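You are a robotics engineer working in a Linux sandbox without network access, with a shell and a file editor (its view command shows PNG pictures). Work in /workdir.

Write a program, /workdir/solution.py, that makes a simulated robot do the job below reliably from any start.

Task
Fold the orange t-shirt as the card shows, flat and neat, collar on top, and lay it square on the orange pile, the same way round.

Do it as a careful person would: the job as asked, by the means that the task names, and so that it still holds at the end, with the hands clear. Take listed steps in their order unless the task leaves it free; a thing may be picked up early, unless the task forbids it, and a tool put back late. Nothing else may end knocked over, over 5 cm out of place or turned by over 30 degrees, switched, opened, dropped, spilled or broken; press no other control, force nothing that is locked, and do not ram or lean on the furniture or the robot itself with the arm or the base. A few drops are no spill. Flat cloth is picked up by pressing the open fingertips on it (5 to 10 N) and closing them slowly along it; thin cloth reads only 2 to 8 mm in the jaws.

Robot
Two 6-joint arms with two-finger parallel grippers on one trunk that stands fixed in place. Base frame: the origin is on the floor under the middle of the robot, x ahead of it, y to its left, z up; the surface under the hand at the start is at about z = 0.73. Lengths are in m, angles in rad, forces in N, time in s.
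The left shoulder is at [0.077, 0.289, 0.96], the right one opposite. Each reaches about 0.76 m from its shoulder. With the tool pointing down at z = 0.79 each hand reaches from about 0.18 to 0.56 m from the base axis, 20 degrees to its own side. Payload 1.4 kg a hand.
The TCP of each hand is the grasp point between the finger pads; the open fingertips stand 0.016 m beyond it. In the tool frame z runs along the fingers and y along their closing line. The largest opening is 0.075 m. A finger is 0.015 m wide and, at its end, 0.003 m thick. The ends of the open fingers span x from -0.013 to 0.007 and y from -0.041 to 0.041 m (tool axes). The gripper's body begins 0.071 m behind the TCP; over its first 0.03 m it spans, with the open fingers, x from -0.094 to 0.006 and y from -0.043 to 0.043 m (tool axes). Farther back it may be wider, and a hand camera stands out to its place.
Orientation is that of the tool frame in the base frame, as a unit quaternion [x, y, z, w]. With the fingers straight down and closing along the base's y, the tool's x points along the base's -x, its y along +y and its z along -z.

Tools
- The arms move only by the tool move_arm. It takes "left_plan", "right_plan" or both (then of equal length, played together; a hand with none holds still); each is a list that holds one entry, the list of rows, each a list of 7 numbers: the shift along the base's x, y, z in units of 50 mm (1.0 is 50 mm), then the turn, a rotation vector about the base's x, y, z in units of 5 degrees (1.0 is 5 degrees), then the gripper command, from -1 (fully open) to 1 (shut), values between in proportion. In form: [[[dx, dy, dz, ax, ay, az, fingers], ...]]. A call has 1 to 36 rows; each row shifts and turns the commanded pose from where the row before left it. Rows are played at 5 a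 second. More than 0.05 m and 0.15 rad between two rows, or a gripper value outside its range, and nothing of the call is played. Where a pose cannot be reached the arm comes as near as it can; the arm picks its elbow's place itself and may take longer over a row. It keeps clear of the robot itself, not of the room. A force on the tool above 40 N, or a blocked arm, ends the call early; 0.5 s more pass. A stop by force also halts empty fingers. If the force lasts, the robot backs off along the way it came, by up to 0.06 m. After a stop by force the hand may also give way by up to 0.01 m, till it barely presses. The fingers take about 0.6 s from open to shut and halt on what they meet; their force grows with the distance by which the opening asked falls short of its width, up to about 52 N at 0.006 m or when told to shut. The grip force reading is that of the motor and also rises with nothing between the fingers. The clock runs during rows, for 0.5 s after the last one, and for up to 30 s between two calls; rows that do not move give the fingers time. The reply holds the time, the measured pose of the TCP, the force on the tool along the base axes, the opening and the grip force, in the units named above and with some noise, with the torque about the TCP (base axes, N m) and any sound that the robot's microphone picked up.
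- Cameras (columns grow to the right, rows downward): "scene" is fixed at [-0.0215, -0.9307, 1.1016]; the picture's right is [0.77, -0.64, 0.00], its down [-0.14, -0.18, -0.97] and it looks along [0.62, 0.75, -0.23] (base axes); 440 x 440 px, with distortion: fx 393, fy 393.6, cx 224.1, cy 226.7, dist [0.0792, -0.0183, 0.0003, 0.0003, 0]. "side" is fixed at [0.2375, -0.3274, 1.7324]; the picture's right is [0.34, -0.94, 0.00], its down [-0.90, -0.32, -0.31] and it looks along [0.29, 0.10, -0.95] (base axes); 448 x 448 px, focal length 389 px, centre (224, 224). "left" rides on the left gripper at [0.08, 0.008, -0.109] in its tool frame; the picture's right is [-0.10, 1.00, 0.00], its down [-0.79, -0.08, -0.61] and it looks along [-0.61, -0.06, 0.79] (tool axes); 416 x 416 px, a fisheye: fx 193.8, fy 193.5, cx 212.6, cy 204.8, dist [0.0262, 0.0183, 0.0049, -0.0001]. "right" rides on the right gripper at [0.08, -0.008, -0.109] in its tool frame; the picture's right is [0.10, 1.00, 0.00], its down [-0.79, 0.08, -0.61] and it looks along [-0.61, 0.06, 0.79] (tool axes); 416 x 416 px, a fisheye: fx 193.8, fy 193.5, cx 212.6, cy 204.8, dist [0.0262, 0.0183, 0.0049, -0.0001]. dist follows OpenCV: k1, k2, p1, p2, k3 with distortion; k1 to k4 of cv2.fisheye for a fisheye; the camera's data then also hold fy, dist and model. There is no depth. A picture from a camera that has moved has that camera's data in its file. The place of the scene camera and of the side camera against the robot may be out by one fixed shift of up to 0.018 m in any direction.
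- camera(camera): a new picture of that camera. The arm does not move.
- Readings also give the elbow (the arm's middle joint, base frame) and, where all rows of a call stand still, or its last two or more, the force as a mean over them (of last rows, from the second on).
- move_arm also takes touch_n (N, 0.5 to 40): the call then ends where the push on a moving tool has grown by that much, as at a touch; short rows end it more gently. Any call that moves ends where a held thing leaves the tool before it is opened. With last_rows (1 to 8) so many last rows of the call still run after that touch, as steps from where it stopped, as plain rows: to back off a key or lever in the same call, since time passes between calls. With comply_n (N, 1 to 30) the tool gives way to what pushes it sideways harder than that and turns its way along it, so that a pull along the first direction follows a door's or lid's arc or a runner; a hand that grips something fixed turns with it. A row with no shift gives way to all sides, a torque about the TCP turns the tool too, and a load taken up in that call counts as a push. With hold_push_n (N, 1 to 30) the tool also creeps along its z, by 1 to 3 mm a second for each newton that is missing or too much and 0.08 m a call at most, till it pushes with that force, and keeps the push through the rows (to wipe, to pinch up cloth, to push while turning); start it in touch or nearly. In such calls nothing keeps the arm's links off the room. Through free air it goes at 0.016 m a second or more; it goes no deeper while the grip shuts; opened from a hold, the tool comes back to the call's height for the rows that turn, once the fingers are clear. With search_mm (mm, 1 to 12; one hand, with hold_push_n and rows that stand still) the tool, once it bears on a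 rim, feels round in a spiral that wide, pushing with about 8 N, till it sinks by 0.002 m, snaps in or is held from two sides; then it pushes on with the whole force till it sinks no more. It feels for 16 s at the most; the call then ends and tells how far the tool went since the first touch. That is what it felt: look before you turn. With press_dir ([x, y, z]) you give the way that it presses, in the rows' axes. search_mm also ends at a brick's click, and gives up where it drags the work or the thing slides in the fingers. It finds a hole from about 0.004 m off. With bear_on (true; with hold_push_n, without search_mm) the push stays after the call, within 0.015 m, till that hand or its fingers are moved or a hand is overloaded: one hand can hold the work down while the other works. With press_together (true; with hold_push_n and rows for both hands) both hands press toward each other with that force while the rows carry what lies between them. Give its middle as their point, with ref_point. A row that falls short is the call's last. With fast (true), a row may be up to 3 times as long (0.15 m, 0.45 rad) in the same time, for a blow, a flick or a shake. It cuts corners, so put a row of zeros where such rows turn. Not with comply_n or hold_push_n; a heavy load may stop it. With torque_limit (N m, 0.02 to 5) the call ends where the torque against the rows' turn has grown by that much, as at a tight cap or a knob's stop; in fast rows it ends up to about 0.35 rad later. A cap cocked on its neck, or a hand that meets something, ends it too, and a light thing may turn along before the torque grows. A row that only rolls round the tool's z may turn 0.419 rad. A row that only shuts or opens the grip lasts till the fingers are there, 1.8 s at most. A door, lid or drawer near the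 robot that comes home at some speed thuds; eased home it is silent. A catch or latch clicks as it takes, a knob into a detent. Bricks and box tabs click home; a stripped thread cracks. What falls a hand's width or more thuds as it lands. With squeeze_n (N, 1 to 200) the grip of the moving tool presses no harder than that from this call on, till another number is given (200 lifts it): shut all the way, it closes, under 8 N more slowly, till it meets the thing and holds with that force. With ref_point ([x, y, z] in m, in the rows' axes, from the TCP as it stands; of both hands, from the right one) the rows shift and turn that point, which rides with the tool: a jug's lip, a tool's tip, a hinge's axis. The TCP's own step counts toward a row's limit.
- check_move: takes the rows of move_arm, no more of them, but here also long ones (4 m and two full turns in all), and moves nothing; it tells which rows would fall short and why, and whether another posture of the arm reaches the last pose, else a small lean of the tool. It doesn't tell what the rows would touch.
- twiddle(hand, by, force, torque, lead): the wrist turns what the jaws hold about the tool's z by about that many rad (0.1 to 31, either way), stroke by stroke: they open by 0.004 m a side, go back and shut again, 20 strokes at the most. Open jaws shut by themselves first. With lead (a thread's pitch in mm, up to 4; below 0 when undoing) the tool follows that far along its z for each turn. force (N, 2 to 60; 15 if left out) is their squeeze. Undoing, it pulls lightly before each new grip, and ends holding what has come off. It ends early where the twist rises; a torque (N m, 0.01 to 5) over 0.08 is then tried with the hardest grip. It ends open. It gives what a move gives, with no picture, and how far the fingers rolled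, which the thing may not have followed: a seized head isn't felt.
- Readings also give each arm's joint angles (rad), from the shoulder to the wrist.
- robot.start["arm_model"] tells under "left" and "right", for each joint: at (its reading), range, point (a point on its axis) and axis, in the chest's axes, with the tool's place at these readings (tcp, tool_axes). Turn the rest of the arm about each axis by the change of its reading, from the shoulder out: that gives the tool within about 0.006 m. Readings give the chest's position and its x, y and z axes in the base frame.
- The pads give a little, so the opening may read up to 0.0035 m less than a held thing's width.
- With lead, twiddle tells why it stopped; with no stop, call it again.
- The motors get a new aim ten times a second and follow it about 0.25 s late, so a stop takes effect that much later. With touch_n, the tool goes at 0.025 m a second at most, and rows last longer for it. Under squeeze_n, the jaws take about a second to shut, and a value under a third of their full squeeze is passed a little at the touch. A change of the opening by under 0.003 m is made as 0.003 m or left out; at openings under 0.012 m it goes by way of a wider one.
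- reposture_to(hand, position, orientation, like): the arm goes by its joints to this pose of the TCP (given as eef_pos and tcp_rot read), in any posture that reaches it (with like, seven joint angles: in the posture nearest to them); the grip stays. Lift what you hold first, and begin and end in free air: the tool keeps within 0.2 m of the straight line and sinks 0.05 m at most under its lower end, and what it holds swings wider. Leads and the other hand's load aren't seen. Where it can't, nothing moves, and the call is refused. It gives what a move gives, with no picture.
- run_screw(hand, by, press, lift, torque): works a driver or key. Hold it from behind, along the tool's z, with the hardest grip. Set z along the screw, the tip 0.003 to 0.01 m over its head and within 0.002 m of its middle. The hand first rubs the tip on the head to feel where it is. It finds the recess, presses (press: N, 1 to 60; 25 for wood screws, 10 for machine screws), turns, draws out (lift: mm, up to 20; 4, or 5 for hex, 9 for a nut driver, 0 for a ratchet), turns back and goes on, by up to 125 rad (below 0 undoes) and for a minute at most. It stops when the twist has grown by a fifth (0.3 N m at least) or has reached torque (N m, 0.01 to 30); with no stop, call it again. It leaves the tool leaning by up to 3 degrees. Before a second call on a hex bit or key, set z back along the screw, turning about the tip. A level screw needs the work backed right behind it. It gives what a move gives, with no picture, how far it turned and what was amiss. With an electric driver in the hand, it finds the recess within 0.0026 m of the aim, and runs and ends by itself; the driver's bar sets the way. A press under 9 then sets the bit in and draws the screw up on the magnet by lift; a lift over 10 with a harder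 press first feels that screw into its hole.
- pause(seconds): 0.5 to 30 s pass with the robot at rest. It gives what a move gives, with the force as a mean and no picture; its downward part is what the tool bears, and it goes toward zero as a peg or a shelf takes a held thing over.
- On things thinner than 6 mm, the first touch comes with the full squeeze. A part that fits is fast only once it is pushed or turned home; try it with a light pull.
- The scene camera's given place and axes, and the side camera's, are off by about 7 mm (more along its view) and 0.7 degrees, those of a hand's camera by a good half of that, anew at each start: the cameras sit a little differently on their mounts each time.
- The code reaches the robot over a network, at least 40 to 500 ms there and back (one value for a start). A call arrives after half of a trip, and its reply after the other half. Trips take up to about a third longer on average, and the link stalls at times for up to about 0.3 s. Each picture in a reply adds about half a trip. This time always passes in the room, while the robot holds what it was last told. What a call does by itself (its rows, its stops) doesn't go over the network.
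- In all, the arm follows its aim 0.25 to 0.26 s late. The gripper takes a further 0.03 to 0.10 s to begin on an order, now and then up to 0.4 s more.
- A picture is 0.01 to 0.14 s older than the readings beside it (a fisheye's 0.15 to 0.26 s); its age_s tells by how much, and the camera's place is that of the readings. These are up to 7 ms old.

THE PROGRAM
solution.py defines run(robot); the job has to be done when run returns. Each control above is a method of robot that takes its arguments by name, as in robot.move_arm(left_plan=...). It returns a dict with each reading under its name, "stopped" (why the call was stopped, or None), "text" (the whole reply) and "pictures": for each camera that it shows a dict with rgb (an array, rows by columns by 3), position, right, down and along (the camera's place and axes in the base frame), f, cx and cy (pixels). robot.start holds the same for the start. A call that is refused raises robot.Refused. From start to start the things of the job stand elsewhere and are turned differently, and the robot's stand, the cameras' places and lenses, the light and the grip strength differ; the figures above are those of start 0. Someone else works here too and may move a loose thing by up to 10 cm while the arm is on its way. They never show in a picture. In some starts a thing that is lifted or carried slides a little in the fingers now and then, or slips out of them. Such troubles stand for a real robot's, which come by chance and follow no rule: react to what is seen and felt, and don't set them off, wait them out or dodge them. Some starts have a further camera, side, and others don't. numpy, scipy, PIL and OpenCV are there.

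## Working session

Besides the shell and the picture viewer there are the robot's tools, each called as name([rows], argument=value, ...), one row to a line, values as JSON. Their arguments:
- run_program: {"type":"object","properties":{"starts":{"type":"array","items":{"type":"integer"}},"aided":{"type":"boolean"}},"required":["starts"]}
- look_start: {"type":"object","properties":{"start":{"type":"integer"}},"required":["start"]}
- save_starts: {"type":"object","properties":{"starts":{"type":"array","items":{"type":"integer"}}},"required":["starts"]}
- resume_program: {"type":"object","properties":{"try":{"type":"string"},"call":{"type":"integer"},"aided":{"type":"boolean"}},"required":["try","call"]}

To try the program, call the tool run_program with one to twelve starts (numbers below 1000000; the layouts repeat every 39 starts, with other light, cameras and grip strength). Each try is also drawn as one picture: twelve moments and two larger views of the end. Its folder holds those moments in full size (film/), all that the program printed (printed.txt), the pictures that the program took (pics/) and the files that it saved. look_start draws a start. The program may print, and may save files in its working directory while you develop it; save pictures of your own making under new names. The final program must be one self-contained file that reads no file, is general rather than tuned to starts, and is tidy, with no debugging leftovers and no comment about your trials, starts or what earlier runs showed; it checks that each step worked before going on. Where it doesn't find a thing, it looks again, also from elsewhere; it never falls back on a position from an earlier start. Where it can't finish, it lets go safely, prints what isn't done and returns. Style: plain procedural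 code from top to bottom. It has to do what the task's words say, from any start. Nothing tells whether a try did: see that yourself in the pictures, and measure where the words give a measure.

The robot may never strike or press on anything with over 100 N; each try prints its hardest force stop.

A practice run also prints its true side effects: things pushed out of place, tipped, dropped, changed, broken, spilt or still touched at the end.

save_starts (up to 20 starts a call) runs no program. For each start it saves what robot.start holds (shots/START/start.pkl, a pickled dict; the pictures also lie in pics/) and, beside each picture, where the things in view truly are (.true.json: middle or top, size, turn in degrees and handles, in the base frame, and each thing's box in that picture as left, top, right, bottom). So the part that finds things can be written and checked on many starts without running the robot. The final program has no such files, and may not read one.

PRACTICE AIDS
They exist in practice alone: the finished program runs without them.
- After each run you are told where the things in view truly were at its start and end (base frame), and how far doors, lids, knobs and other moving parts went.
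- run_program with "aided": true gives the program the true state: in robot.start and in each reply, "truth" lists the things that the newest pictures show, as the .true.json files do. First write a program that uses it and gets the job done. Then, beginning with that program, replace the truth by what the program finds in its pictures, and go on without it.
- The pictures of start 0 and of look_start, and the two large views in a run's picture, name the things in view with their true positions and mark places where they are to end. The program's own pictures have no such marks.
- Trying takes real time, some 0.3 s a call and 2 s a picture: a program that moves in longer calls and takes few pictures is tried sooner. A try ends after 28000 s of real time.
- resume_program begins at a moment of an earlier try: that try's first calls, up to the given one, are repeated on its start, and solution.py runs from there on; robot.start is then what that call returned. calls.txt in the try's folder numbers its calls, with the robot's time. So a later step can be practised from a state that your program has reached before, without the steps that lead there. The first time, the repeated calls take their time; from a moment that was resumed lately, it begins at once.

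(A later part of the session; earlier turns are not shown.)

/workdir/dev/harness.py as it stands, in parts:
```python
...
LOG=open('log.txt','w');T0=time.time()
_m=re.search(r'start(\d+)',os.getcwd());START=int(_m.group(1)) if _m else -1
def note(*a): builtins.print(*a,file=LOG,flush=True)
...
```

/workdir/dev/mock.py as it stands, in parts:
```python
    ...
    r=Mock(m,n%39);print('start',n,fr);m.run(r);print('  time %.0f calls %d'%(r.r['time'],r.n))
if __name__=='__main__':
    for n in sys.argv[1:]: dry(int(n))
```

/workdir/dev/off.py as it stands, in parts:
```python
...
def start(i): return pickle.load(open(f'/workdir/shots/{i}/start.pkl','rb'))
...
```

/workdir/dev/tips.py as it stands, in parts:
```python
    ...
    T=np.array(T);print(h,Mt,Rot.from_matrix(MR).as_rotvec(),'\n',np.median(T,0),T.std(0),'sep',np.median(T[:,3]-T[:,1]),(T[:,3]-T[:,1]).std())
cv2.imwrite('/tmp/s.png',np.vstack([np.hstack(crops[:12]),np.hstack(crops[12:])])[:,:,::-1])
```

run_program(starts=[9,12,14,8,15,19,0,39,47,16,86,55])

```text
start 9: the program ran to its end; ended at 83 s after 47 calls; force stops 0; side effects: none; picture: runs/009_start9/film.png
truly, at the start (base frame, m): orange t-shirt middle [0.434, 0.0, 0.732], its own corners (two of the hem, then the upper outer ends) [[0.174, 0.182, 0.732], [0.174, -0.182, 0.733], [0.561, -0.275, 0.733], [0.561, 0.274, 0.733]], the middle of its top edge [0.658, 0.0, 0.732], 100% lying open; folded orange t-shirt middle [0.391, -0.419, 0.761], turned -77.0 degrees; folded orange t-shirt middle [0.391, -0.409, 0.74], turned -80.0 degrees; small brown beer bottle middle [0.38, 0.553, 0.8], turned -10.0 degrees; small green beer bottle middle [0.467, 0.553, 0.8], turned 60.0 degrees
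truly, at the end (base frame, m): orange t-shirt middle [0.53, 0.031, 0.734], its own corners (two of the hem, then the upper outer ends) [[0.731, 0.211, 0.737], [0.726, -0.144, 0.74], [0.394, -0.163, 0.755], [0.387, 0.239, 0.745]], the middle of its top edge [0.309, 0.033, 0.732], 89% lying open; folded orange t-shirt middle [0.391, -0.419, 0.761], turned -77.0 degrees; folded orange t-shirt middle [0.391, -0.409, 0.74], turned -80.0 degrees; small brown beer bottle middle [0.38, 0.553, 0.8], turned -10.0 degrees; small green beer bottle middle [0.467, 0.553, 0.8], turned 60.0 degrees; folding card middle [0.728, -0.427, 0.863], turned -90.0 degrees

start 12: the program ran to its end; ended at 81 s after 47 calls; force stops 0; side effects: none; picture: runs/009_start12/film.png
truly, at the start (base frame, m): orange t-shirt middle [0.434, 0.0, 0.732], its own corners (two of the hem, then the upper outer ends) [[0.174, 0.182, 0.732], [0.174, -0.182, 0.733], [0.561, -0.275, 0.733], [0.561, 0.274, 0.733]], the middle of its top edge [0.658, 0.0, 0.732], 100% lying open; folded orange t-shirt middle [0.317, -0.372, 0.761], turned -89.0 degrees; folded orange t-shirt middle [0.314, -0.369, 0.74], turned -91.0 degrees; small brown beer bottle middle [0.38, 0.553, 0.8], turned -10.0 degrees; small green beer bottle middle [0.467, 0.553, 0.8], turned 60.0 degrees
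truly, at the end (base frame, m): orange t-shirt middle [0.58, 0.007, 0.737], its own corners (two of the hem, then the upper outer ends) [[0.688, 0.195, 0.749], [0.653, -0.119, 0.745], [0.461, -0.211, 0.748], [0.428, 0.181, 0.749]], the middle of its top edge [0.376, -0.014, 0.74], 73% lying open; folded orange t-shirt middle [0.317, -0.372, 0.761], turned -89.0 degrees; folded orange t-shirt middle [0.314, -0.369, 0.74], turned -91.0 degrees; small brown beer bottle middle [0.38, 0.553, 0.8], turned -10.0 degrees; small green beer bottle middle [0.467, 0.553, 0.8], turned 60.0 degrees; folding card middle [0.721, -0.423, 0.863], turned -93.0 degrees; small brown beer bottle middle [0.38, 0.639, 0.8], turned -50.0 degrees

start 14: the program ran to its end; ended at 70 s after 47 calls; force stops 0; side effects: none; picture: runs/009_start14/film.png
truly, at the start (base frame, m): orange t-shirt middle [0.434, 0.0, 0.732], its own corners (two of the hem, then the upper outer ends) [[0.174, 0.182, 0.732], [0.174, -0.182, 0.733], [0.561, -0.275, 0.733], [0.561, 0.274, 0.733]], the middle of its top edge [0.658, 0.0, 0.732], 100% lying open; folded orange t-shirt middle [0.33, -0.386, 0.761], turned -75.0 degrees; folded orange t-shirt middle [0.329, -0.377, 0.74], turned -77.0 degrees
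truly, at the end (base frame, m): orange t-shirt middle [0.557, 0.031, 0.735], its own corners (two of the hem, then the upper outer ends) [[0.686, 0.201, 0.744], [0.676, -0.13, 0.74], [0.42, -0.168, 0.752], [0.429, 0.259, 0.751]], the middle of its top edge [0.34, 0.029, 0.733], 83% lying open; folded orange t-shirt middle [0.33, -0.386, 0.761], turned -75.0 degrees; folded orange t-shirt middle [0.329, -0.377, 0.74], turned -77.0 degrees; small brown beer bottle middle [0.38, 0.553, 0.8], turned -10.0 degrees; small green beer bottle middle [0.467, 0.553, 0.8], turned 60.0 degrees; folding card middle [0.714, -0.42, 0.863], turned -89.0 degrees

start 8: the program ran to its end; ended at 83 s after 46 calls; force stops 0; side effects: none; picture: runs/009_start8/film.png
truly, at the start (base frame, m): orange t-shirt middle [0.484, 0.05, 0.732], its own corners (two of the hem, then the upper outer ends) [[0.224, 0.232, 0.732], [0.224, -0.132, 0.733], [0.611, -0.224, 0.733], [0.611, 0.324, 0.733]], the middle of its top edge [0.708, 0.05, 0.732], 100% lying open; folded orange t-shirt middle [0.394, -0.347, 0.761], turned -75.0 degrees; folded orange t-shirt middle [0.393, -0.338, 0.74], turned -78.0 degrees
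truly, at the end (base frame, m): orange t-shirt middle [0.539, 0.086, 0.736], its own corners (two of the hem, then the upper outer ends) [[0.725, 0.268, 0.736], [0.74, -0.077, 0.756], [0.408, -0.106, 0.742], [0.377, 0.253, 0.744]], the middle of its top edge [0.366, 0.076, 0.732], 80% lying open; folded orange t-shirt middle [0.394, -0.347, 0.761], turned -75.0 degrees; folded orange t-shirt middle [0.393, -0.338, 0.74], turned -78.0 degrees; small brown beer bottle middle [0.43, 0.603, 0.8], turned -10.0 degrees; small green beer bottle middle [0.517, 0.603, 0.8], turned 60.0 degrees; folding card middle [0.784, -0.38, 0.863], turned -90.0 degrees

start 15: the program ran to its end; ended at 62 s after 44 calls; force stops 0; side effects: none; picture: runs/009_start15/film.png
truly, at the start (base frame, m): orange t-shirt middle [0.434, 0.0, 0.732], its own corners (two of the hem, then the upper outer ends) [[0.174, 0.182, 0.732], [0.174, -0.182, 0.733], [0.561, -0.275, 0.733], [0.561, 0.274, 0.733]], the middle of its top edge [0.658, 0.0, 0.732], 100% lying open; folded orange t-shirt middle [0.317, -0.371, 0.761], turned -85.0 degrees; folded orange t-shirt middle [0.317, -0.365, 0.74], turned -88.0 degrees; small brown beer bottle middle [0.38, 0.553, 0.8], turned -10.0 degrees; small green beer bottle middle [0.467, 0.553, 0.8], turned 60.0 degrees
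truly, at the end (base frame, m): orange t-shirt middle [0.391, 0.103, 0.738], its own corners (two of the hem, then the upper outer ends) [[0.671, 0.201, 0.732], [0.498, -0.1, 0.732], [0.244, -0.063, 0.746], [0.379, 0.322, 0.746]], the middle of its top edge [0.313, 0.066, 0.759], 65% lying open; folded orange t-shirt middle [0.317, -0.371, 0.761], turned -85.0 degrees; folded orange t-shirt middle [0.317, -0.365, 0.74], turned -88.0 degrees; small brown beer bottle middle [0.38, 0.553, 0.8], turned -10.0 degrees; small green beer bottle middle [0.467, 0.553, 0.8], turned 60.0 degrees; folding card middle [0.73, -0.429, 0.863], turned -92.0 degrees

start 19: the program ran to its end; ended at 67 s after 43 calls; force stops 0; side effects: none; picture: runs/009_start19/film.png
truly, at the start (base frame, m): orange t-shirt middle [0.434, 0.0, 0.732], its own corners (two of the hem, then the upper outer ends) [[0.174, 0.182, 0.732], [0.174, -0.182, 0.733], [0.561, -0.275, 0.733], [0.561, 0.274, 0.733]], the middle of its top edge [0.658, 0.0, 0.732], 100% lying open; folded orange t-shirt middle [0.347, -0.402, 0.761], turned -91.0 degrees; folded orange t-shirt middle [0.345, -0.399, 0.74], turned -93.0 degrees
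truly, at the end (base frame, m): orange t-shirt middle [0.448, 0.076, 0.735], its own corners (two of the hem, then the upper outer ends) [[0.675, 0.257, 0.732], [0.678, -0.089, 0.732], [0.372, -0.176, 0.742], [0.363, 0.329, 0.741]], the middle of its top edge [0.436, 0.074, 0.736], 74% lying open; folded orange t-shirt middle [0.347, -0.402, 0.761], turned -91.0 degrees; folded orange t-shirt middle [0.345, -0.399, 0.74], turned -93.0 degrees; small brown beer bottle middle [0.38, 0.553, 0.8], turned -10.0 degrees; small green beer bottle middle [0.467, 0.553, 0.8], turned 60.0 degrees; folding card middle [0.718, -0.424, 0.863], turned -88.0 degrees; small brown beer bottle middle [0.38, 0.639, 0.8], turned -50.0 degrees

start 0: the program ran to its end; ended at 120 s after 71 calls; force stops 0; side effects: none; picture: runs/009_start0/film.png
truly, at the start (base frame, m): orange t-shirt middle [0.484, -0.05, 0.732], its own corners (two of the hem, then the upper outer ends) [[0.224, 0.132, 0.732], [0.224, -0.232, 0.733], [0.611, -0.325, 0.733], [0.611, 0.224, 0.733]], the middle of its top edge [0.708, -0.05, 0.732], 100% lying open; folded orange t-shirt middle [0.345, -0.417, 0.761], turned -88.0 degrees; folded orange t-shirt middle [0.342, -0.413, 0.74], turned -91.0 degrees
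truly, at the end (base frame, m): orange t-shirt middle [0.617, -0.083, 0.741], its own corners (two of the hem, then the upper outer ends) [[0.764, -0.004, 0.744], [0.767, -0.096, 0.735], [0.587, -0.284, 0.731], [0.607, -0.153, 0.752]], the middle of its top edge [0.717, -0.033, 0.732], 33% lying open; folded orange t-shirt middle [0.345, -0.417, 0.761], turned -88.0 degrees; folded orange t-shirt middle [0.342, -0.413, 0.74], turned -91.0 degrees; small brown beer bottle middle [0.43, 0.503, 0.8], turned -10.0 degrees; small green beer bottle middle [0.517, 0.503, 0.8], turned 60.0 degrees; small brown beer bottle middle [0.43, 0.589, 0.8], turned -50.0 degrees; small green beer bottle middle [0.517, 0.589, 0.8], turned 20.0 degrees; caddy floor middle [0.31, 0.585, 0.759], turned -90.0 degrees

start 39: the program ran to its end; ended at 108 s after 71 calls; force stops 0; side effects: none; picture: runs/009_start39/film.png
truly, at the start (base frame, m): orange t-shirt middle [0.484, -0.05, 0.732], its own corners (two of the hem, then the upper outer ends) [[0.224, 0.132, 0.732], [0.224, -0.232, 0.733], [0.611, -0.325, 0.733], [0.611, 0.224, 0.733]], the middle of its top edge [0.708, -0.05, 0.732], 100% lying open; folded orange t-shirt middle [0.345, -0.417, 0.761], turned -88.0 degrees; folded orange t-shirt middle [0.342, -0.413, 0.74], turned -91.0 degrees
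truly, at the end (base frame, m): orange t-shirt middle [0.609, -0.075, 0.744], its own corners (two of the hem, then the upper outer ends) [[0.704, 0.082, 0.732], [0.739, -0.081, 0.736], [0.568, -0.284, 0.732], [0.595, -0.135, 0.757]], the middle of its top edge [0.714, -0.041, 0.732], 32% lying open; folded orange t-shirt middle [0.345, -0.417, 0.761], turned -88.0 degrees; folded orange t-shirt middle [0.342, -0.413, 0.74], turned -91.0 degrees; small brown beer bottle middle [0.43, 0.503, 0.8], turned -10.0 degrees; small green beer bottle middle [0.517, 0.503, 0.8], turned 60.0 degrees; small brown beer bottle middle [0.43, 0.589, 0.8], turned -50.0 degrees; small green beer bottle middle [0.517, 0.589, 0.8], turned 20.0 degrees; caddy floor middle [0.31, 0.585, 0.759], turned -90.0 degrees

start 47: the program ran to its end; ended at 102 s after 72 calls; force stops 0; side effects: none; picture: runs/009_start47/film.png
truly, at the start (base frame, m): orange t-shirt middle [0.484, 0.05, 0.732], its own corners (two of the hem, then the upper outer ends) [[0.224, 0.232, 0.732], [0.224, -0.132, 0.733], [0.611, -0.225, 0.733], [0.611, 0.324, 0.733]], the middle of its top edge [0.708, 0.05, 0.732], 100% lying open; folded orange t-shirt middle [0.394, -0.347, 0.761], turned -75.0 degrees; folded orange t-shirt middle [0.393, -0.338, 0.74], turned -78.0 degrees
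truly, at the end (base frame, m): orange t-shirt middle [0.479, 0.02, 0.737], its own corners (two of the hem, then the upper outer ends) [[0.286, 0.186, 0.732], [0.237, 0.054, 0.75], [0.554, -0.188, 0.732], [0.59, -0.05, 0.754]], the middle of its top edge [0.704, 0.047, 0.732], 57% lying open; folded orange t-shirt middle [0.394, -0.347, 0.761], turned -75.0 degrees; folded orange t-shirt middle [0.393, -0.338, 0.74], turned -78.0 degrees

start 16: the program ran to its end; ended at 120 s after 72 calls; force stops 0; side effects: none; picture: runs/009_start16/film.png
truly, at the start (base frame, m): orange t-shirt middle [0.484, -0.05, 0.732], its own corners (two of the hem, then the upper outer ends) [[0.224, 0.132, 0.732], [0.224, -0.232, 0.733], [0.611, -0.325, 0.733], [0.611, 0.224, 0.733]], the middle of its top edge [0.708, -0.05, 0.732], 100% lying open; folded orange t-shirt middle [0.37, -0.428, 0.761], turned -91.0 degrees; folded orange t-shirt middle [0.367, -0.426, 0.74], turned -93.0 degrees
truly, at the end (base frame, m): orange t-shirt middle [0.476, -0.055, 0.738], its own corners (two of the hem, then the upper outer ends) [[0.228, 0.009, 0.736], [0.251, -0.034, 0.744], [0.565, -0.001, 0.749], [0.546, -0.057, 0.739]], the middle of its top edge [0.698, -0.031, 0.732], 47% lying open; folded orange t-shirt middle [0.367, -0.426, 0.74], turned -93.0 degrees; folded orange t-shirt middle [0.37, -0.428, 0.761], turned -91.0 degrees

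start 86: the program ran to its end; ended at 118 s after 71 calls; force stops 0; side effects: none; picture: runs/009_start86/film.png
truly, at the start (base frame, m): orange t-shirt middle [0.484, 0.05, 0.732], its own corners (two of the hem, then the upper outer ends) [[0.224, 0.232, 0.732], [0.224, -0.132, 0.733], [0.611, -0.224, 0.733], [0.611, 0.324, 0.733]], the middle of its top edge [0.708, 0.05, 0.732], 100% lying open; folded orange t-shirt middle [0.394, -0.347, 0.761], turned -75.0 degrees; folded orange t-shirt middle [0.393, -0.338, 0.74], turned -78.0 degrees
truly, at the end (base frame, m): orange t-shirt middle [0.483, 0.045, 0.738], its own corners (two of the hem, then the upper outer ends) [[0.286, 0.186, 0.732], [0.245, 0.055, 0.746], [0.561, 0.086, 0.752], [0.595, 0.032, 0.748]], the middle of its top edge [0.705, 0.061, 0.732], 48% lying open; folded orange t-shirt middle [0.394, -0.347, 0.761], turned -75.0 degrees; folded orange t-shirt middle [0.393, -0.338, 0.74], turned -78.0 degrees

start 55: the program ran to its end; ended at 126 s after 72 calls; force stops 0; side effects: none; picture: runs/009_start55/film.png
truly, at the start (base frame, m): orange t-shirt middle [0.484, -0.05, 0.732], its own corners (two of the hem, then the upper outer ends) [[0.224, 0.132, 0.732], [0.224, -0.232, 0.733], [0.611, -0.325, 0.733], [0.611, 0.224, 0.733]], the middle of its top edge [0.708, -0.05, 0.732], 100% lying open; folded orange t-shirt middle [0.37, -0.428, 0.761], turned -91.0 degrees; folded orange t-shirt middle [0.367, -0.426, 0.74], turned -93.0 degrees; small brown beer bottle middle [0.43, 0.503, 0.8], turned -10.0 degrees
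truly, at the end (base frame, m): orange t-shirt middle [0.47, -0.035, 0.738], its own corners (two of the hem, then the upper outer ends) [[0.249, 0.085, 0.734], [0.241, -0.046, 0.742], [0.506, -0.12, 0.747], [0.494, 0.114, 0.731]], the middle of its top edge [0.7, -0.04, 0.732], 53% lying open; folded orange t-shirt middle [0.367, -0.426, 0.74], turned -93.0 degrees; folded orange t-shirt middle [0.37, -0.428, 0.761], turned -91.0 degrees
```

```bash
cd /workdir; cat > dev/sheet.py <<'E'
import sys,cv2,numpy as np,os,re
def sheet(files,out,cols=4,size=480):
    ims=[]
    for f in files:
        im=cv2.imread(f);s=size/im.shape[1];im=cv2.resize(im,None,fx=s,fy=s,interpolation=cv2.INTER_CUBIC if s>1 else cv2.INTER_AREA)[:,:size]
        m=re.search(r'start(\d+)',f);t=(m.group(1)+':' if m else '')+os.path.basename(f)[:-4]
        cv2.putText(im,t,(25,30),0,0.55,(0,0,0),4);cv2.putText(im,t,(25,30),0,0.55,(0,255,255),1);ims.append(im)
    rows=[]
    for i in range(0,len(ims),cols):
        r=ims[i:i+cols];H=max(x.shape[0] for x in r);c=np.zeros((H,size*cols,3),np.uint8)
        for k,x in enumerate(r): c[:x.shape[0],k*size:k*size+x.shape[1]]=x
        rows.append(c)
    cv2.imwrite(out,np.vstack(rows))
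if __name__=='__main__':
    sheet(sys.argv[3:],'/tmp/s.png',int(sys.argv[1]),int(sys.argv[2]))
E
python3 dev/sheet.py 5 380 $(for n in 9 12 14 8; do ls runs/009_start$n/v*{hang_scene,half,half_scene,laid_scene,end}.jpg; done)
```

```text
(no output)
```

View /tmp/s.png

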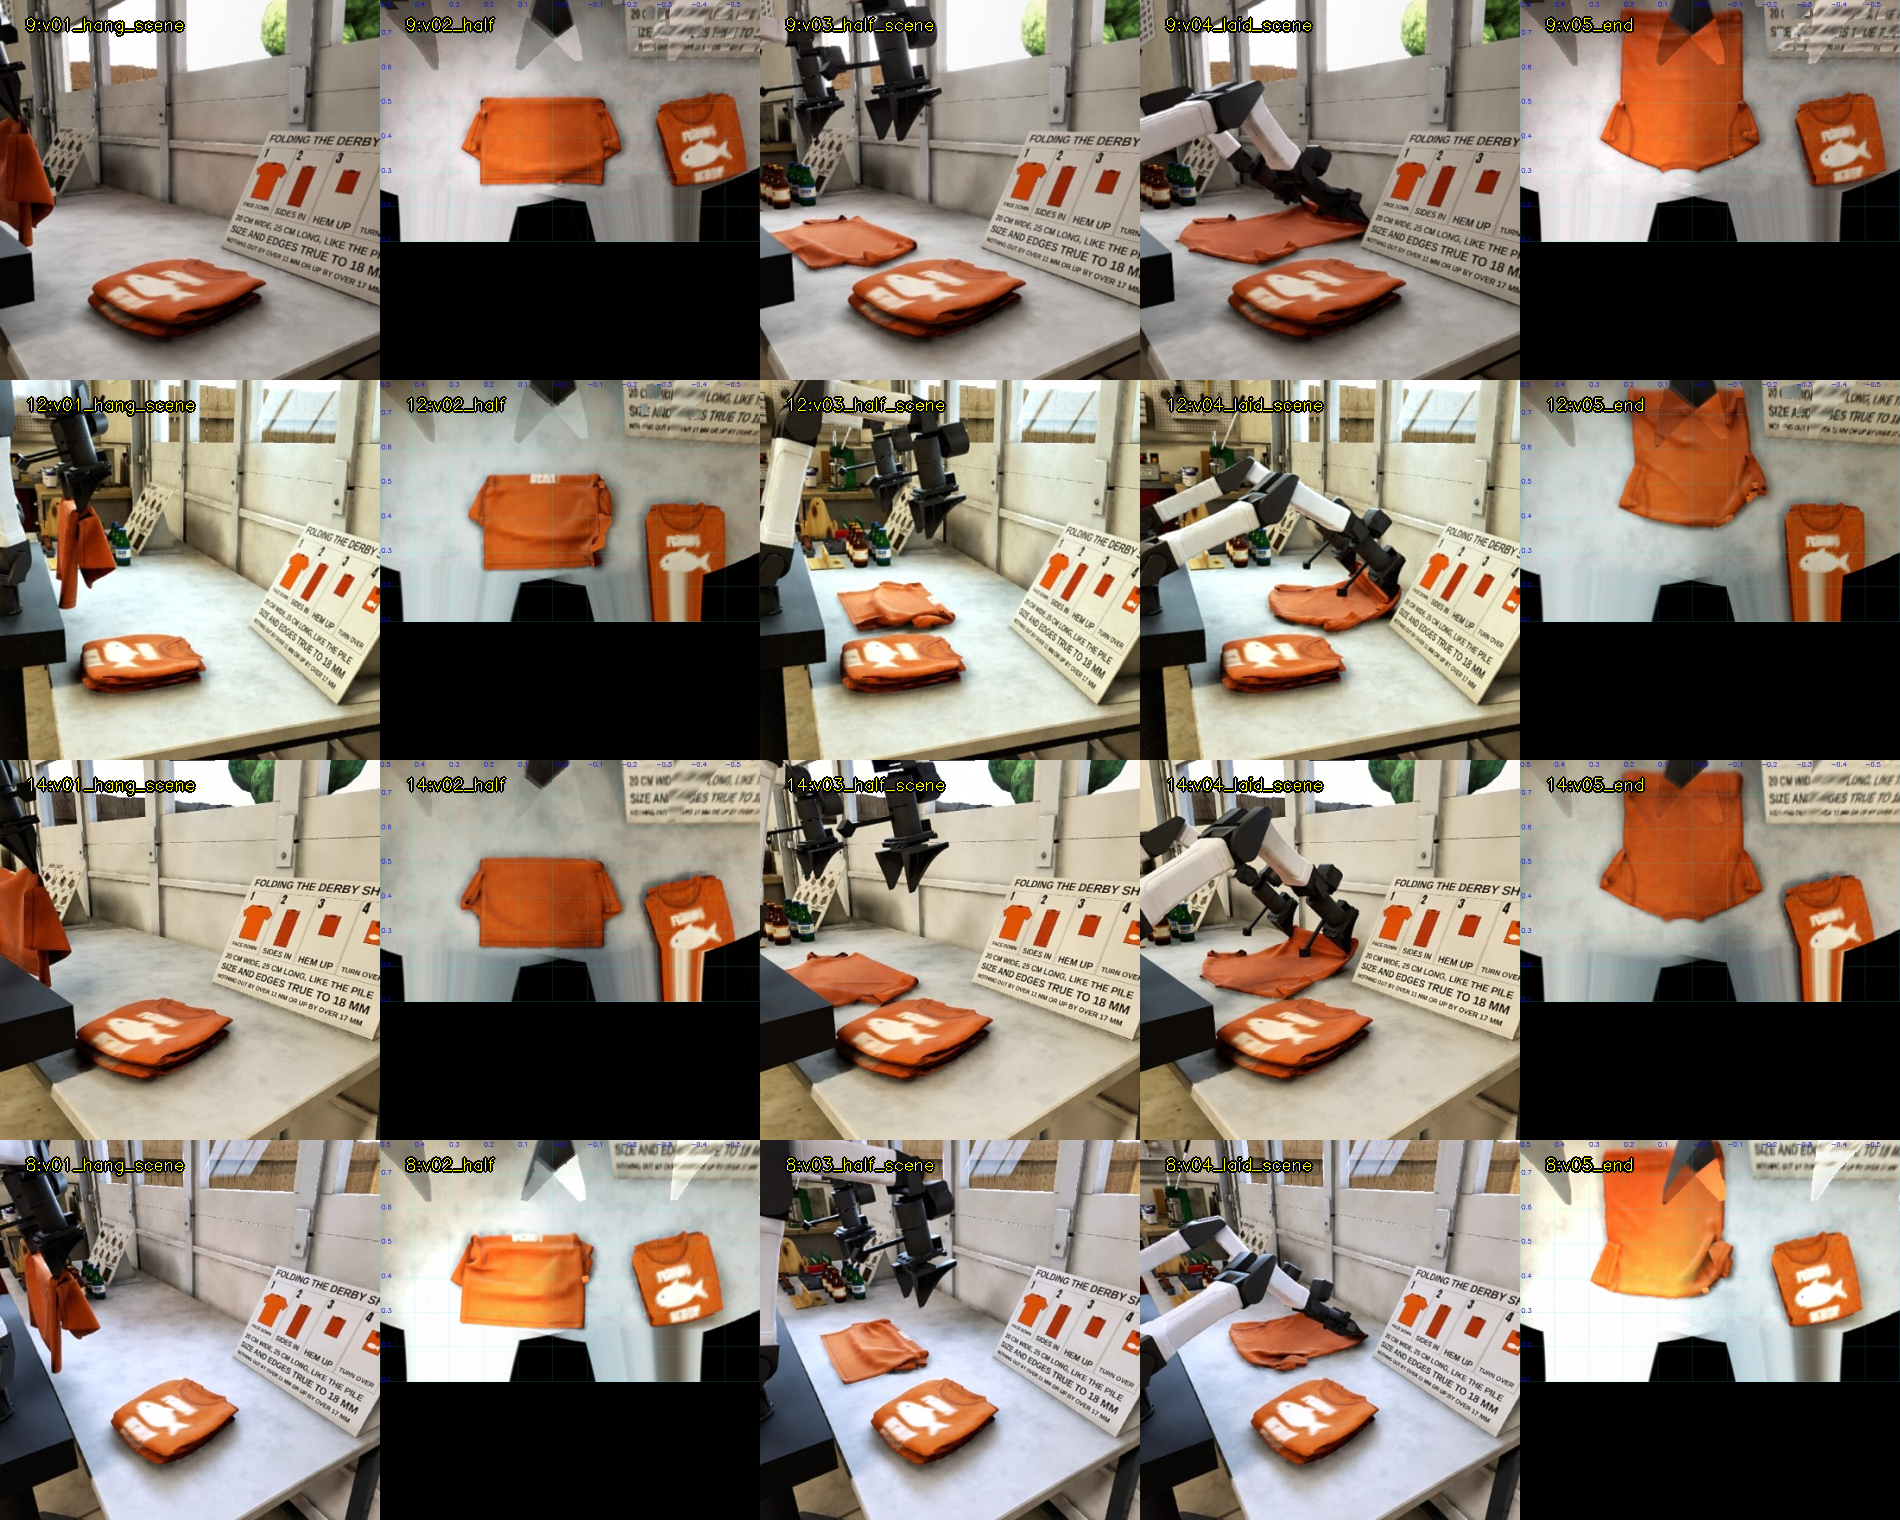

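```bash
cd /workdir; python3 dev/sheet.py 6 320 $(for n in 0 39 47 16 86 55; do ls runs/009_start$n/v*_left.jpg | grep -E 'v[0-9]+_left.jpg'; done; for n in 0 39 47 16 86 55; do ls runs/009_start$n/v*_right.jpg | grep -E 'v[0-9]+_right.jpg'; done; for n in 0 39 47 16 86 55; do ls runs/009_start$n/v*sides_scene.jpg; done;  for n in 0 39 47 16 86 55; do ls runs/009_start$n/v*end.jpg; done; ls runs/009_start{15,19}/v*{mid_scene,mid_left,end}.jpg); grep -E "PINCH|HOLD" runs/009_start{0,39,47,16,86,55}/log.txt | sed 's/array//g;s/runs.009_start//;s/.log.txt//' | cut -c1-150 | grep -v HOLD
```

```text
0:PINCH 8 0.04 [('left', ([ 0.0008,  0.0028, -0.001 ]), 0.0027)]
0:PINCH 8 0.04 [('left', ([0.004 , 0.0001, 0.0005]), 0.0)]
0:PINCH 8 0.04 [('right', ([-0.0014,  0.0063,  0.0024]), 0.003)]
0:PINCH 8 0.04 [('right', ([-0.0028,  0.0016, -0.0014]), 0.0)]
0:PINCH 8 0.045 [('left', ([-0.0015, -0.0041,  0.0057]), 0.0019), ('right', ([-0.0003,  0.007 ,  0.0055]), 0.0032)]
39:PINCH 8 0.04 [('left', ([ 0.    ,  0.0001, -0.0029]), 0.0028)]
39:PINCH 8 0.04 [('left', ([ 0.0028, -0.0016,  0.0017]), 0.0)]
39:PINCH 8 0.04 [('right', ([-0.001 ,  0.0057,  0.0023]), 0.0035)]
39:PINCH 8 0.04 [('right', ([0.001 , 0.0032, 0.0001]), 0.0)]
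39:PINCH 8 0.045 [('left', ([ 0.0002, -0.0012,  0.0061]), 0.0035), ('right', ([-0.0086,  0.0026,  0.0058]), 0.0028)]
47:PINCH 8 0.04 [('left', ([-0.0008, -0.0091,  0.0004]), 0.003)]
47:PINCH 8 0.04 [('left', ([ 0.004 , -0.0012,  0.0009]), 0.0)]
47:PINCH 8 0.04 [('right', ([-0.0005,  0.0053,  0.0028]), 0.0032)]
47:PINCH 8 0.04 [('right', ([ 0.001 ,  0.0023, -0.0013]), 0.0)]
47:PINCH 8 0.045 [('left', ([0.0445, 0.0379, 0.1083]), 0.0), ('right', ([ 0.0374, -0.0674,  0.0976]), 0.0)]
16:PINCH 8 0.04 [('left', ([-0.0035,  0.0013, -0.0053]), 0.0029)]
16:PINCH 8 0.04 [('left', ([ 0.0012, -0.0001, -0.0004]), 0.0)]
16:PINCH 8 0.04 [('right', ([-0.0016,  0.0052,  0.0029]), 0.0032)]
16:PINCH 8 0.04 [('right', ([-0.0004,  0.0074,  0.0008]), 0.0019)]
16:PINCH 8 0.045 [('left', ([-0.0025,  0.0003,  0.056 ]), 0.0), ('right', ([ 0.0021, -0.0058,  0.0658]), 0.0)]
86:PINCH 8 0.04 [('left', ([-0.0015,  0.0004,  0.0001]), 0.0029)]
86:PINCH 8 0.04 [('left', ([ 0.0039, -0.0023, -0.0006]), 0.0)]
86:PINCH 8 0.04 [('right', ([0.0015, 0.0063, 0.0039]), 0.0027)]
86:PINCH 8 0.04 [('right', ([0.0022, 0.0073, 0.0003]), 0.0027)]
86:PINCH 8 0.045 [('left', ([0.0447, 0.0379, 0.1081]), 0.0), ('right', ([ 0.0407, -0.067 ,  0.105 ]), 0.0)]
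55:PINCH 8 0.04 [('left', ([-0.0041,  0.0003, -0.0033]), 0.003)]
55:PINCH 8 0.04 [('left', ([-0.0015,  0.0006,  0.0007]), 0.0)]
55:PINCH 8 0.04 [('right', ([0.0008, 0.0062, 0.0034]), 0.0032)]
55:PINCH 8 0.04 [('right', ([0.0028, 0.0028, 0.0009]), 0.0038)]
55:PINCH 8 0.045 [('left', ([0.0058, 0.0014, 0.0455]), 0.0), ('right', ([ 0.0037, -0.0037,  0.0644]), 0.0)]
```

View /tmp/s.png

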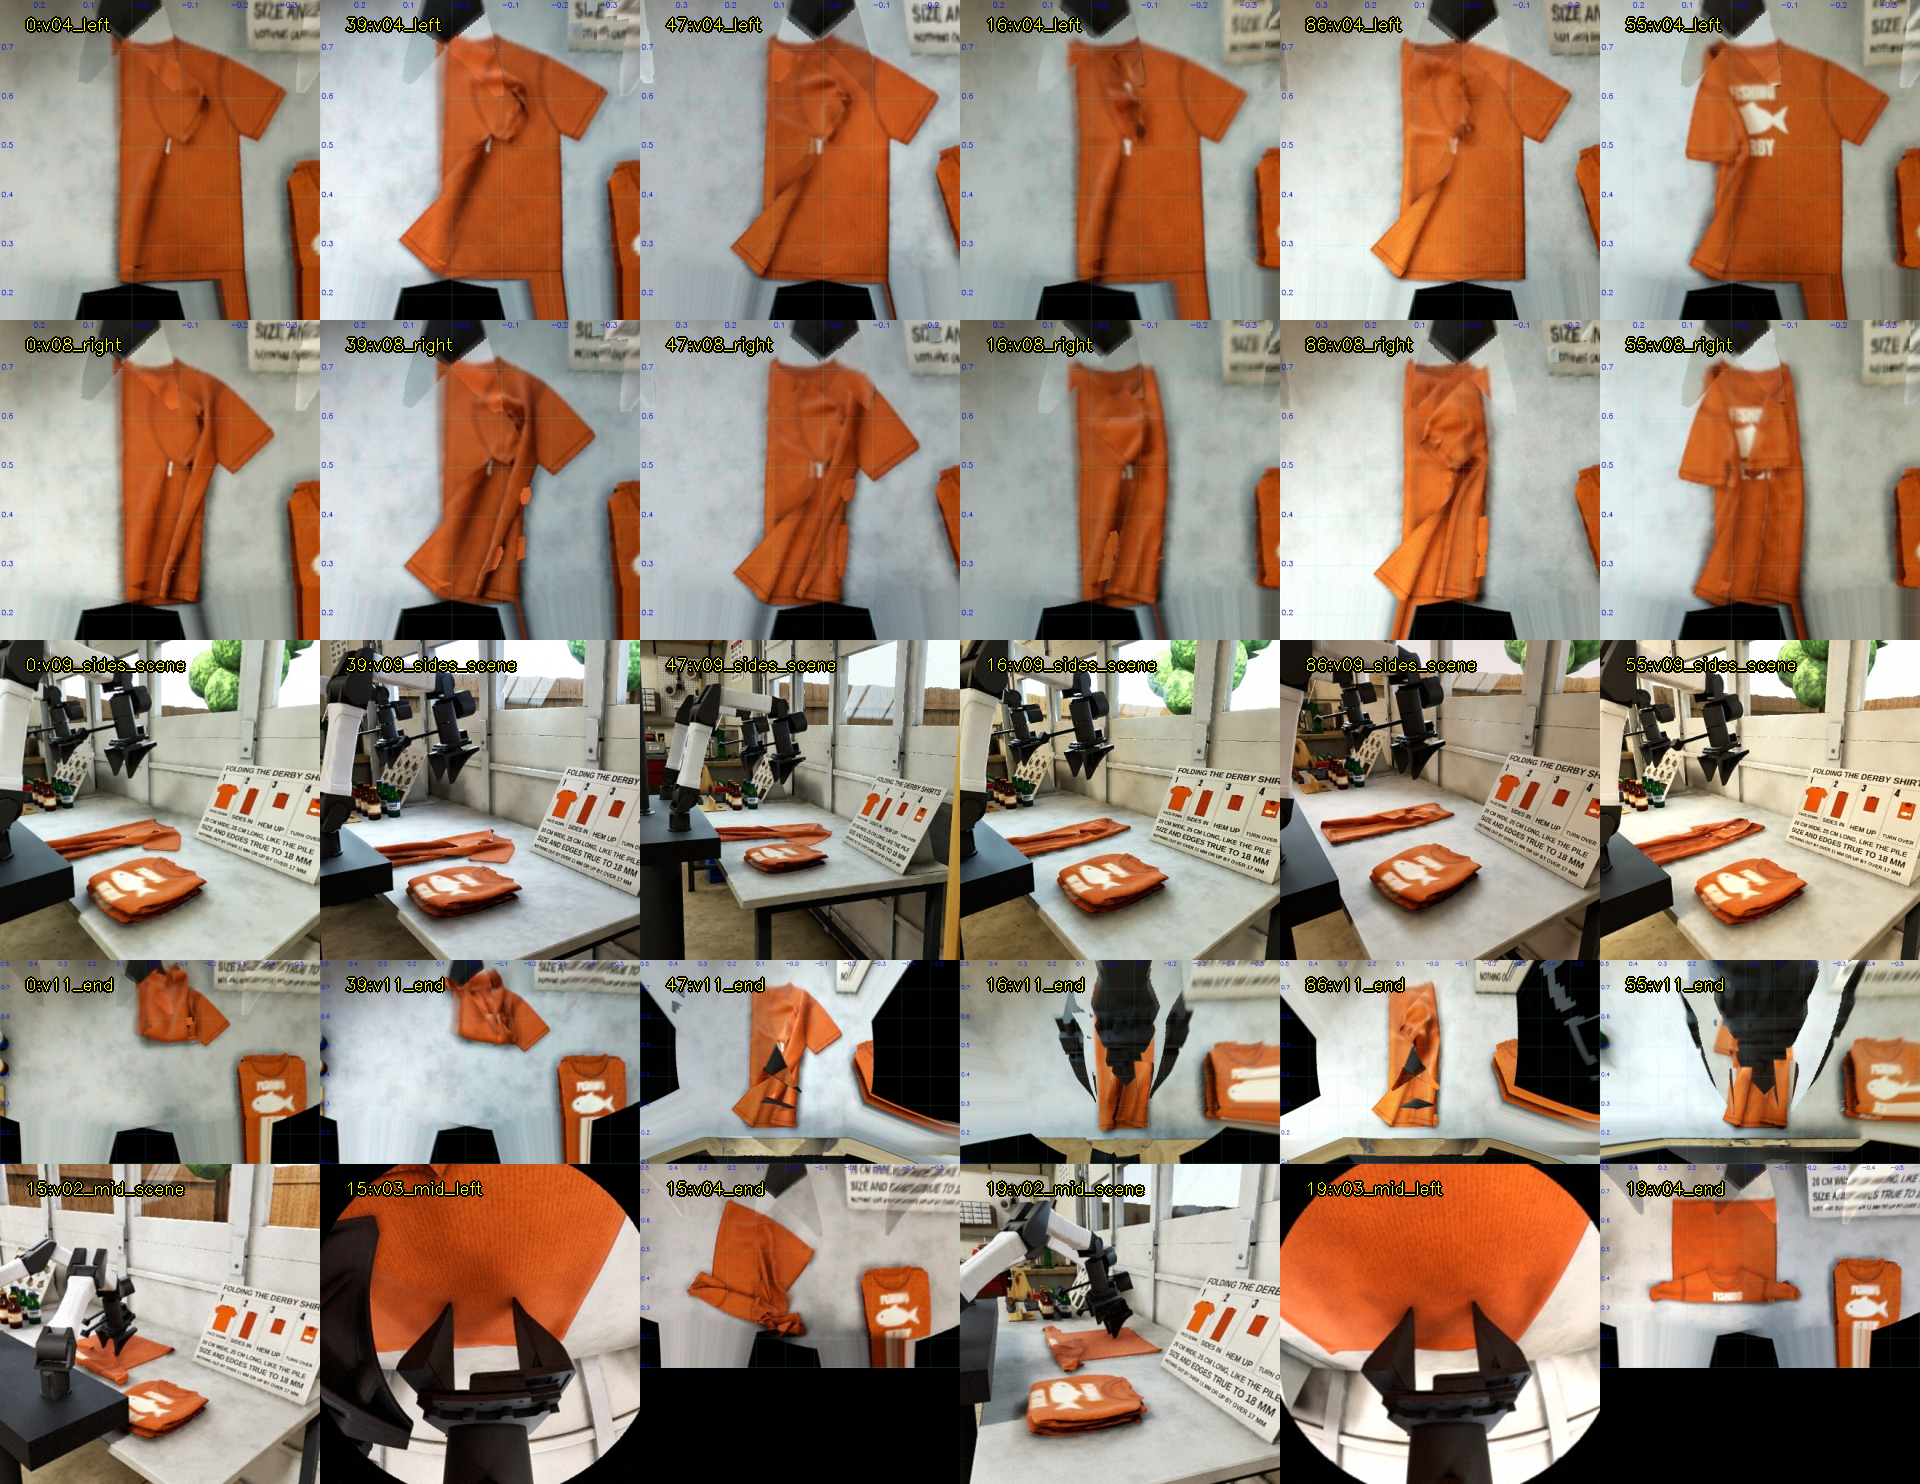

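```bash
cd /workdir; python3 dev/sheet.py 3 640 runs/009_start9/v0{2,5}*.jpg runs/009_start9/v03*.jpg runs/009_start14/v0{2,5}*.jpg runs/009_start14/v06*; sed -n '2,40p' runs/009_start9/log.txt | cut -c1-200; grep -E "t=" runs/009_start16/log.txt | tail -9 | cut -c1-330;  grep -E "t=" runs/009_start47/log.txt | tail -7 | head -2| cut -c1-330
```

```text
  t=6.2 w=8 l [0.3283 0.1701 0.867 ] err[-2  0 -3] F[ 1 -1  2] w0.0749 r [ 0.3298 -0.1503  0.8689] err[ 0  0 -1] F[1 0 2] w0.0749 
  t=9.4 w=15 l [0.4385 0.2526 0.8813] err[-1  3  1] F[-6  2 -1] w0.0749 r [ 0.4388 -0.2305  0.8822] err[-1  0  2] F[-6  0 -1] w0.0749 
  t=12.5 w=21 l [0.5771 0.1422 0.8571] err[-3  2 -3] F[-1  0  1] w0.0749 r [ 0.5776 -0.1187  0.8544] err[-2  1 -6] F[0 0 2] w0.0749 
  t=15.5 w=26 l [0.5605 0.1829 1.0576] err[1 3 8] F[ 0  0 -2] w0.0749 r [ 0.5627 -0.1611  1.0515] err[ 3 -1  1] F[ 0  0 -2] w0.0749 
  t=18.7 w=31 l [0.4277 0.171  0.857 ] err[-2  1 -3] F[0 0 0] w0.0749 r [ 0.4259 -0.1523  0.8559] err[-4 -2 -4] F[0 1 1] w0.0749 
  t=21.9 w=37 l [0.3062 0.1304 0.8371] err[-4  0 -3] F[ 4 -2 -1] w0.0749 r [ 0.3061 -0.1125  0.8384] err[-4 -2 -2] F[ 4  2 -1] w0.0749 
  t=24.3 w=41 l [0.3018 0.2697 0.8837] err[2 0 4] F[-3  0 -1] w0.0749 r [ 0.3016 -0.2535  0.8805] err[ 2 -3  0] F[ 0  0 -3] w0.0749 
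survey [ 0.1711  0.0015 -0.0027] 0.714269 [0.7 1.2 0.9 0.9 0.7 0.6 1.4 1.3 0.5 0.5 1.  1.2 1.3 0.9 1.  0.9] [-0.0077 -0.0384  0.0385  0.0048  0.0081  0.014   0.0016 -0.0026  0.0109  0.0111 -0.0002  0.
  t=30.9 w=52 l [0.4215 0.1716 0.7419] err[-5  2 -3] F[-1  0  1] w0.0393 r [ 0.4221 -0.168   0.7422] err[-3  0 -3] F[0 0 1] w0.0399 
  t=32.0 w=55 l [0.4244 0.1714 0.7438] err[-2  2 -1] F[-5  2  2] w0.0393 r [ 0.4251 -0.1682  0.7443] err[ 0  0 -1] F[-5 -2  2] w0.0399 
  t=33.5 w=65 l [0.4237 0.1694 0.7334] err[-3  0  0] F[-4  3 11] w0.0393 r [ 0.4243 -0.168   0.7308] err[-1  0 -2] F[-4 -2  9] w0.0399 
  t=45.6 w=211 l [0.4264 0.1682 0.7334] err[ 0 -2  0] F[-5  2 11] w0.0079 r [ 0.4259 -0.1674  0.7307] err[ 0  1 -2] F[-4  0 10] w0.0030 
PINCH 8 0.04 [('left', array([-0.0001, -0.0015,  0.0004]), 0.0079), ('right', array([ 0.0003,  0.0008, -0.0023]), 0.003)]
  t=50.0 w=288 l [0.2331 0.2021 1.0194] err[-2  1 -1] F[ 3 -1  1] w0.0033 r [ 0.2317 -0.137   1.018 ] err[-3  1 -2] F[2 2 2] w0.0030 
  t=53.5 w=371 l [0.4892 0.2    0.7495] err[-1 -1  2] F[-5  0  1] w0.0033 r [ 0.4873 -0.139   0.748 ] err[-3 -1  0] F[-6 -2  0] w0.0030 
  t=55.2 w=388 l [0.4973 0.198  0.8304] err[ 8 -2  1] F[ 1  0 -1] w0.0304 r [ 0.4956 -0.1346  0.829 ] err[8 4 1] F[ 0  0 -2] w0.0300 
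  t=59.3 w=394 l [0.3948 0.2419 0.9782] err[-5  2 -2] F[ 4 -1  1] w0.0749 r [ 0.3977 -0.239   0.9842] err[-2  1  4] F[4 0 2] w0.0749 
hem {'left': np.float64(0.2680000000000001), 'right': np.float64(0.2660000000000001)}
  t=64.4 w=405 l [0.2857 0.2029 0.7435] err[-4  2 -1] F[0 0 2] w0.0403 r [ 0.282  -0.142   0.7419] err[-6 -4 -3] F[0 0 2] w0.0399 
  t=65.6 w=415 l [0.2887 0.2022 0.7434] err[-1  2 -2] F[-2  2  0] w0.0403 r [ 0.2915 -0.1342  0.745 ] err[3 3 0] F[-1 -1  0] w0.0399 
  t=67.1 w=429 l [0.2896 0.2    0.7339] err[0 0 1] F[-1  3 13] w0.0403 r [ 0.2859 -0.1386  0.7316] err[-2 -1 -1] F[ 1  2 14] w0.0399 
  t=70.0 w=458 l [0.2887 0.2003 0.7334] err[-1  0  0] F[-2  0 12] w0.0033 r [ 0.2853 -0.1404  0.7314] err[-3 -3 -2] F[ 0  2 14] w0.0030 
PINCH 8 0.04 [('left', array([-0.0013, -0.0002,  0.0004]), 0.0033), ('right', array([-0.0027, -0.0029, -0.0016]), 0.003)]
  t=74.7 w=496 l [0.7221 0.2013 0.766 ] err[-5 -2 -9] F[-5  1  2] w0.0030 r [ 0.7213 -0.1389  0.7646] err[ -6   2 -10] F[-6 -3  2] w0.0026 
  t=77.2 w=511 l [0.7587 0.2034 0.8396] err[2 0 0] F[ 6 -1 -2] w0.0300 r [ 0.7609 -0.1405  0.8384] err[ 4  0 -2] F[ 8  3 -2] w0.0297 
  t=81.6 w=515 l [0.3996 0.2424 0.9787] err[ 0  2 -1] F[ 4 -1  2] w0.0749 r [ 0.3945 -0.2408  0.9775] err[-5 -1 -2] F[4 1 1] w0.0746 
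  t=100.3 w=453 r [0.5615 0.043  0.8308] err[ 1  5 -2] F[ 0  0 -3] w0.0248 
  t=103.4 w=456 l [0.3984 0.2421 0.977 ] err[-2  2 -3] F[-2  0  0] w0.0750 r [ 0.3994 -0.2426  0.9842] err[-1 -3  4] F[-1  0 -3] w0.0750 
  t=107.7 w=465 l [0.2387 0.0223 0.7944] err[-1  5 49] F[-4  3  0] w0.0450 r [ 0.2428 -0.1419  0.806 ] err[ 3 -9 61] F[ 0 -1  2] w0.0450  right hand out of reach, approached as far as the arm can: row 9 (row 9: the arm would meet the other arm; short by 0.011 m and 0.017 rad)
  t=108.8 w=466 l [0.2373 0.0175 0.7957] err[-3  0 51] F[-2  2  0] w0.0450 r [ 0.2441 -0.1391  0.8042] err[ 4 -6 59] F[0 0 1] w0.0450  left hand out of reach, approached as far as the arm can: row 1 (row 1: the arm would meet the other arm; short by 0.018 m and 0.017 rad) right hand out of reach, approached as far as the arm can
  t=110.0 w=468 l [0.2376 0.0181 0.7894] err[-3  1 56] F[-3  3  2] w0.0450 r [ 0.2436 -0.1393  0.8001] err[ 3 -7 67] F[ 0 -1  1] w0.0450  left hand out of reach, approached as far as the arm can: row 1 (row 1: the arm would meet the other arm; short by 0.031 m and 0.017 rad) right hand out of reach, approached as far as the arm 
  t=113.1 w=471 l [0.2376 0.0176 0.789 ] err[-3  0 56] F[-2  2  0] w0.0000 r [ 0.2423 -0.1384  0.7988] err[ 2 -6 66] F[ 1 -1  1] w0.0000 
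  t=114.2 w=473 l [0.2394 0.0164 0.7875] err[-436   -1   12] F[-3  2  1] w0.0000 r [ 0.2437 -0.1377  0.793 ] err[-431   -5   18] F[-1 -1  1] w0.0000  left hand out of reach, approached as far as the arm can: row 1 (row 1: the arm would meet the other arm; short by 0.023 m and 0.07 rad) right hand out of reach, approached as far 
  t=116.7 w=477 l [0.2908 0.0137 0.7805] err[-404   -4  -70] F[-4  3  1] w0.0035 r [ 0.304  -0.1342  0.7847] err[-391   -2  -65] F[-4 -2  0] w0.0044  left hand out of reach, approached as far as the arm can: row 3 (row 3: the arm would meet the other arm; short by 0.012 m and 0.035 rad)
  t=118.5 w=479 l [0.293  0.0118 0.7802] err[-107 -228 -200] F[-1  1  1] w0.0305 r [ 0.3024 -0.1336  0.784 ] err[ -98  106 -196] F[0 0 1] w0.0304  right hand out of reach, approached as far as the arm can: row 1 (row 1: the arm would meet the other arm; short by 0.035 m and 0.087 rad)
  t=93.1 w=360 l [0.3035 0.1728 0.871 ] err[ 57  50 126] F[-1  2 -1] w0.0529 r [ 0.3045 -0.1202  0.8658] err[ 58 -93 121] F[ 2  0 -2] w0.0510 stopped in row 10 (left hand): the arm was blocked (arm near the other arm); the commanded pose is now the measured one left hand out of reach, approached as far as the arm can: row 10 (ro
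  t=94.2 w=361 l [0.299  0.1714 0.8605] err[ 52  49 115] F[ 0  0 -2] w0.0451 r [ 0.2984 -0.1189  0.8559] err[ 52 -91 111] F[-1 -1 -2] w0.0451 stopped in row 3 (left hand): the arm was blocked (arm near the other arm); the commanded pose is now the measured one
```

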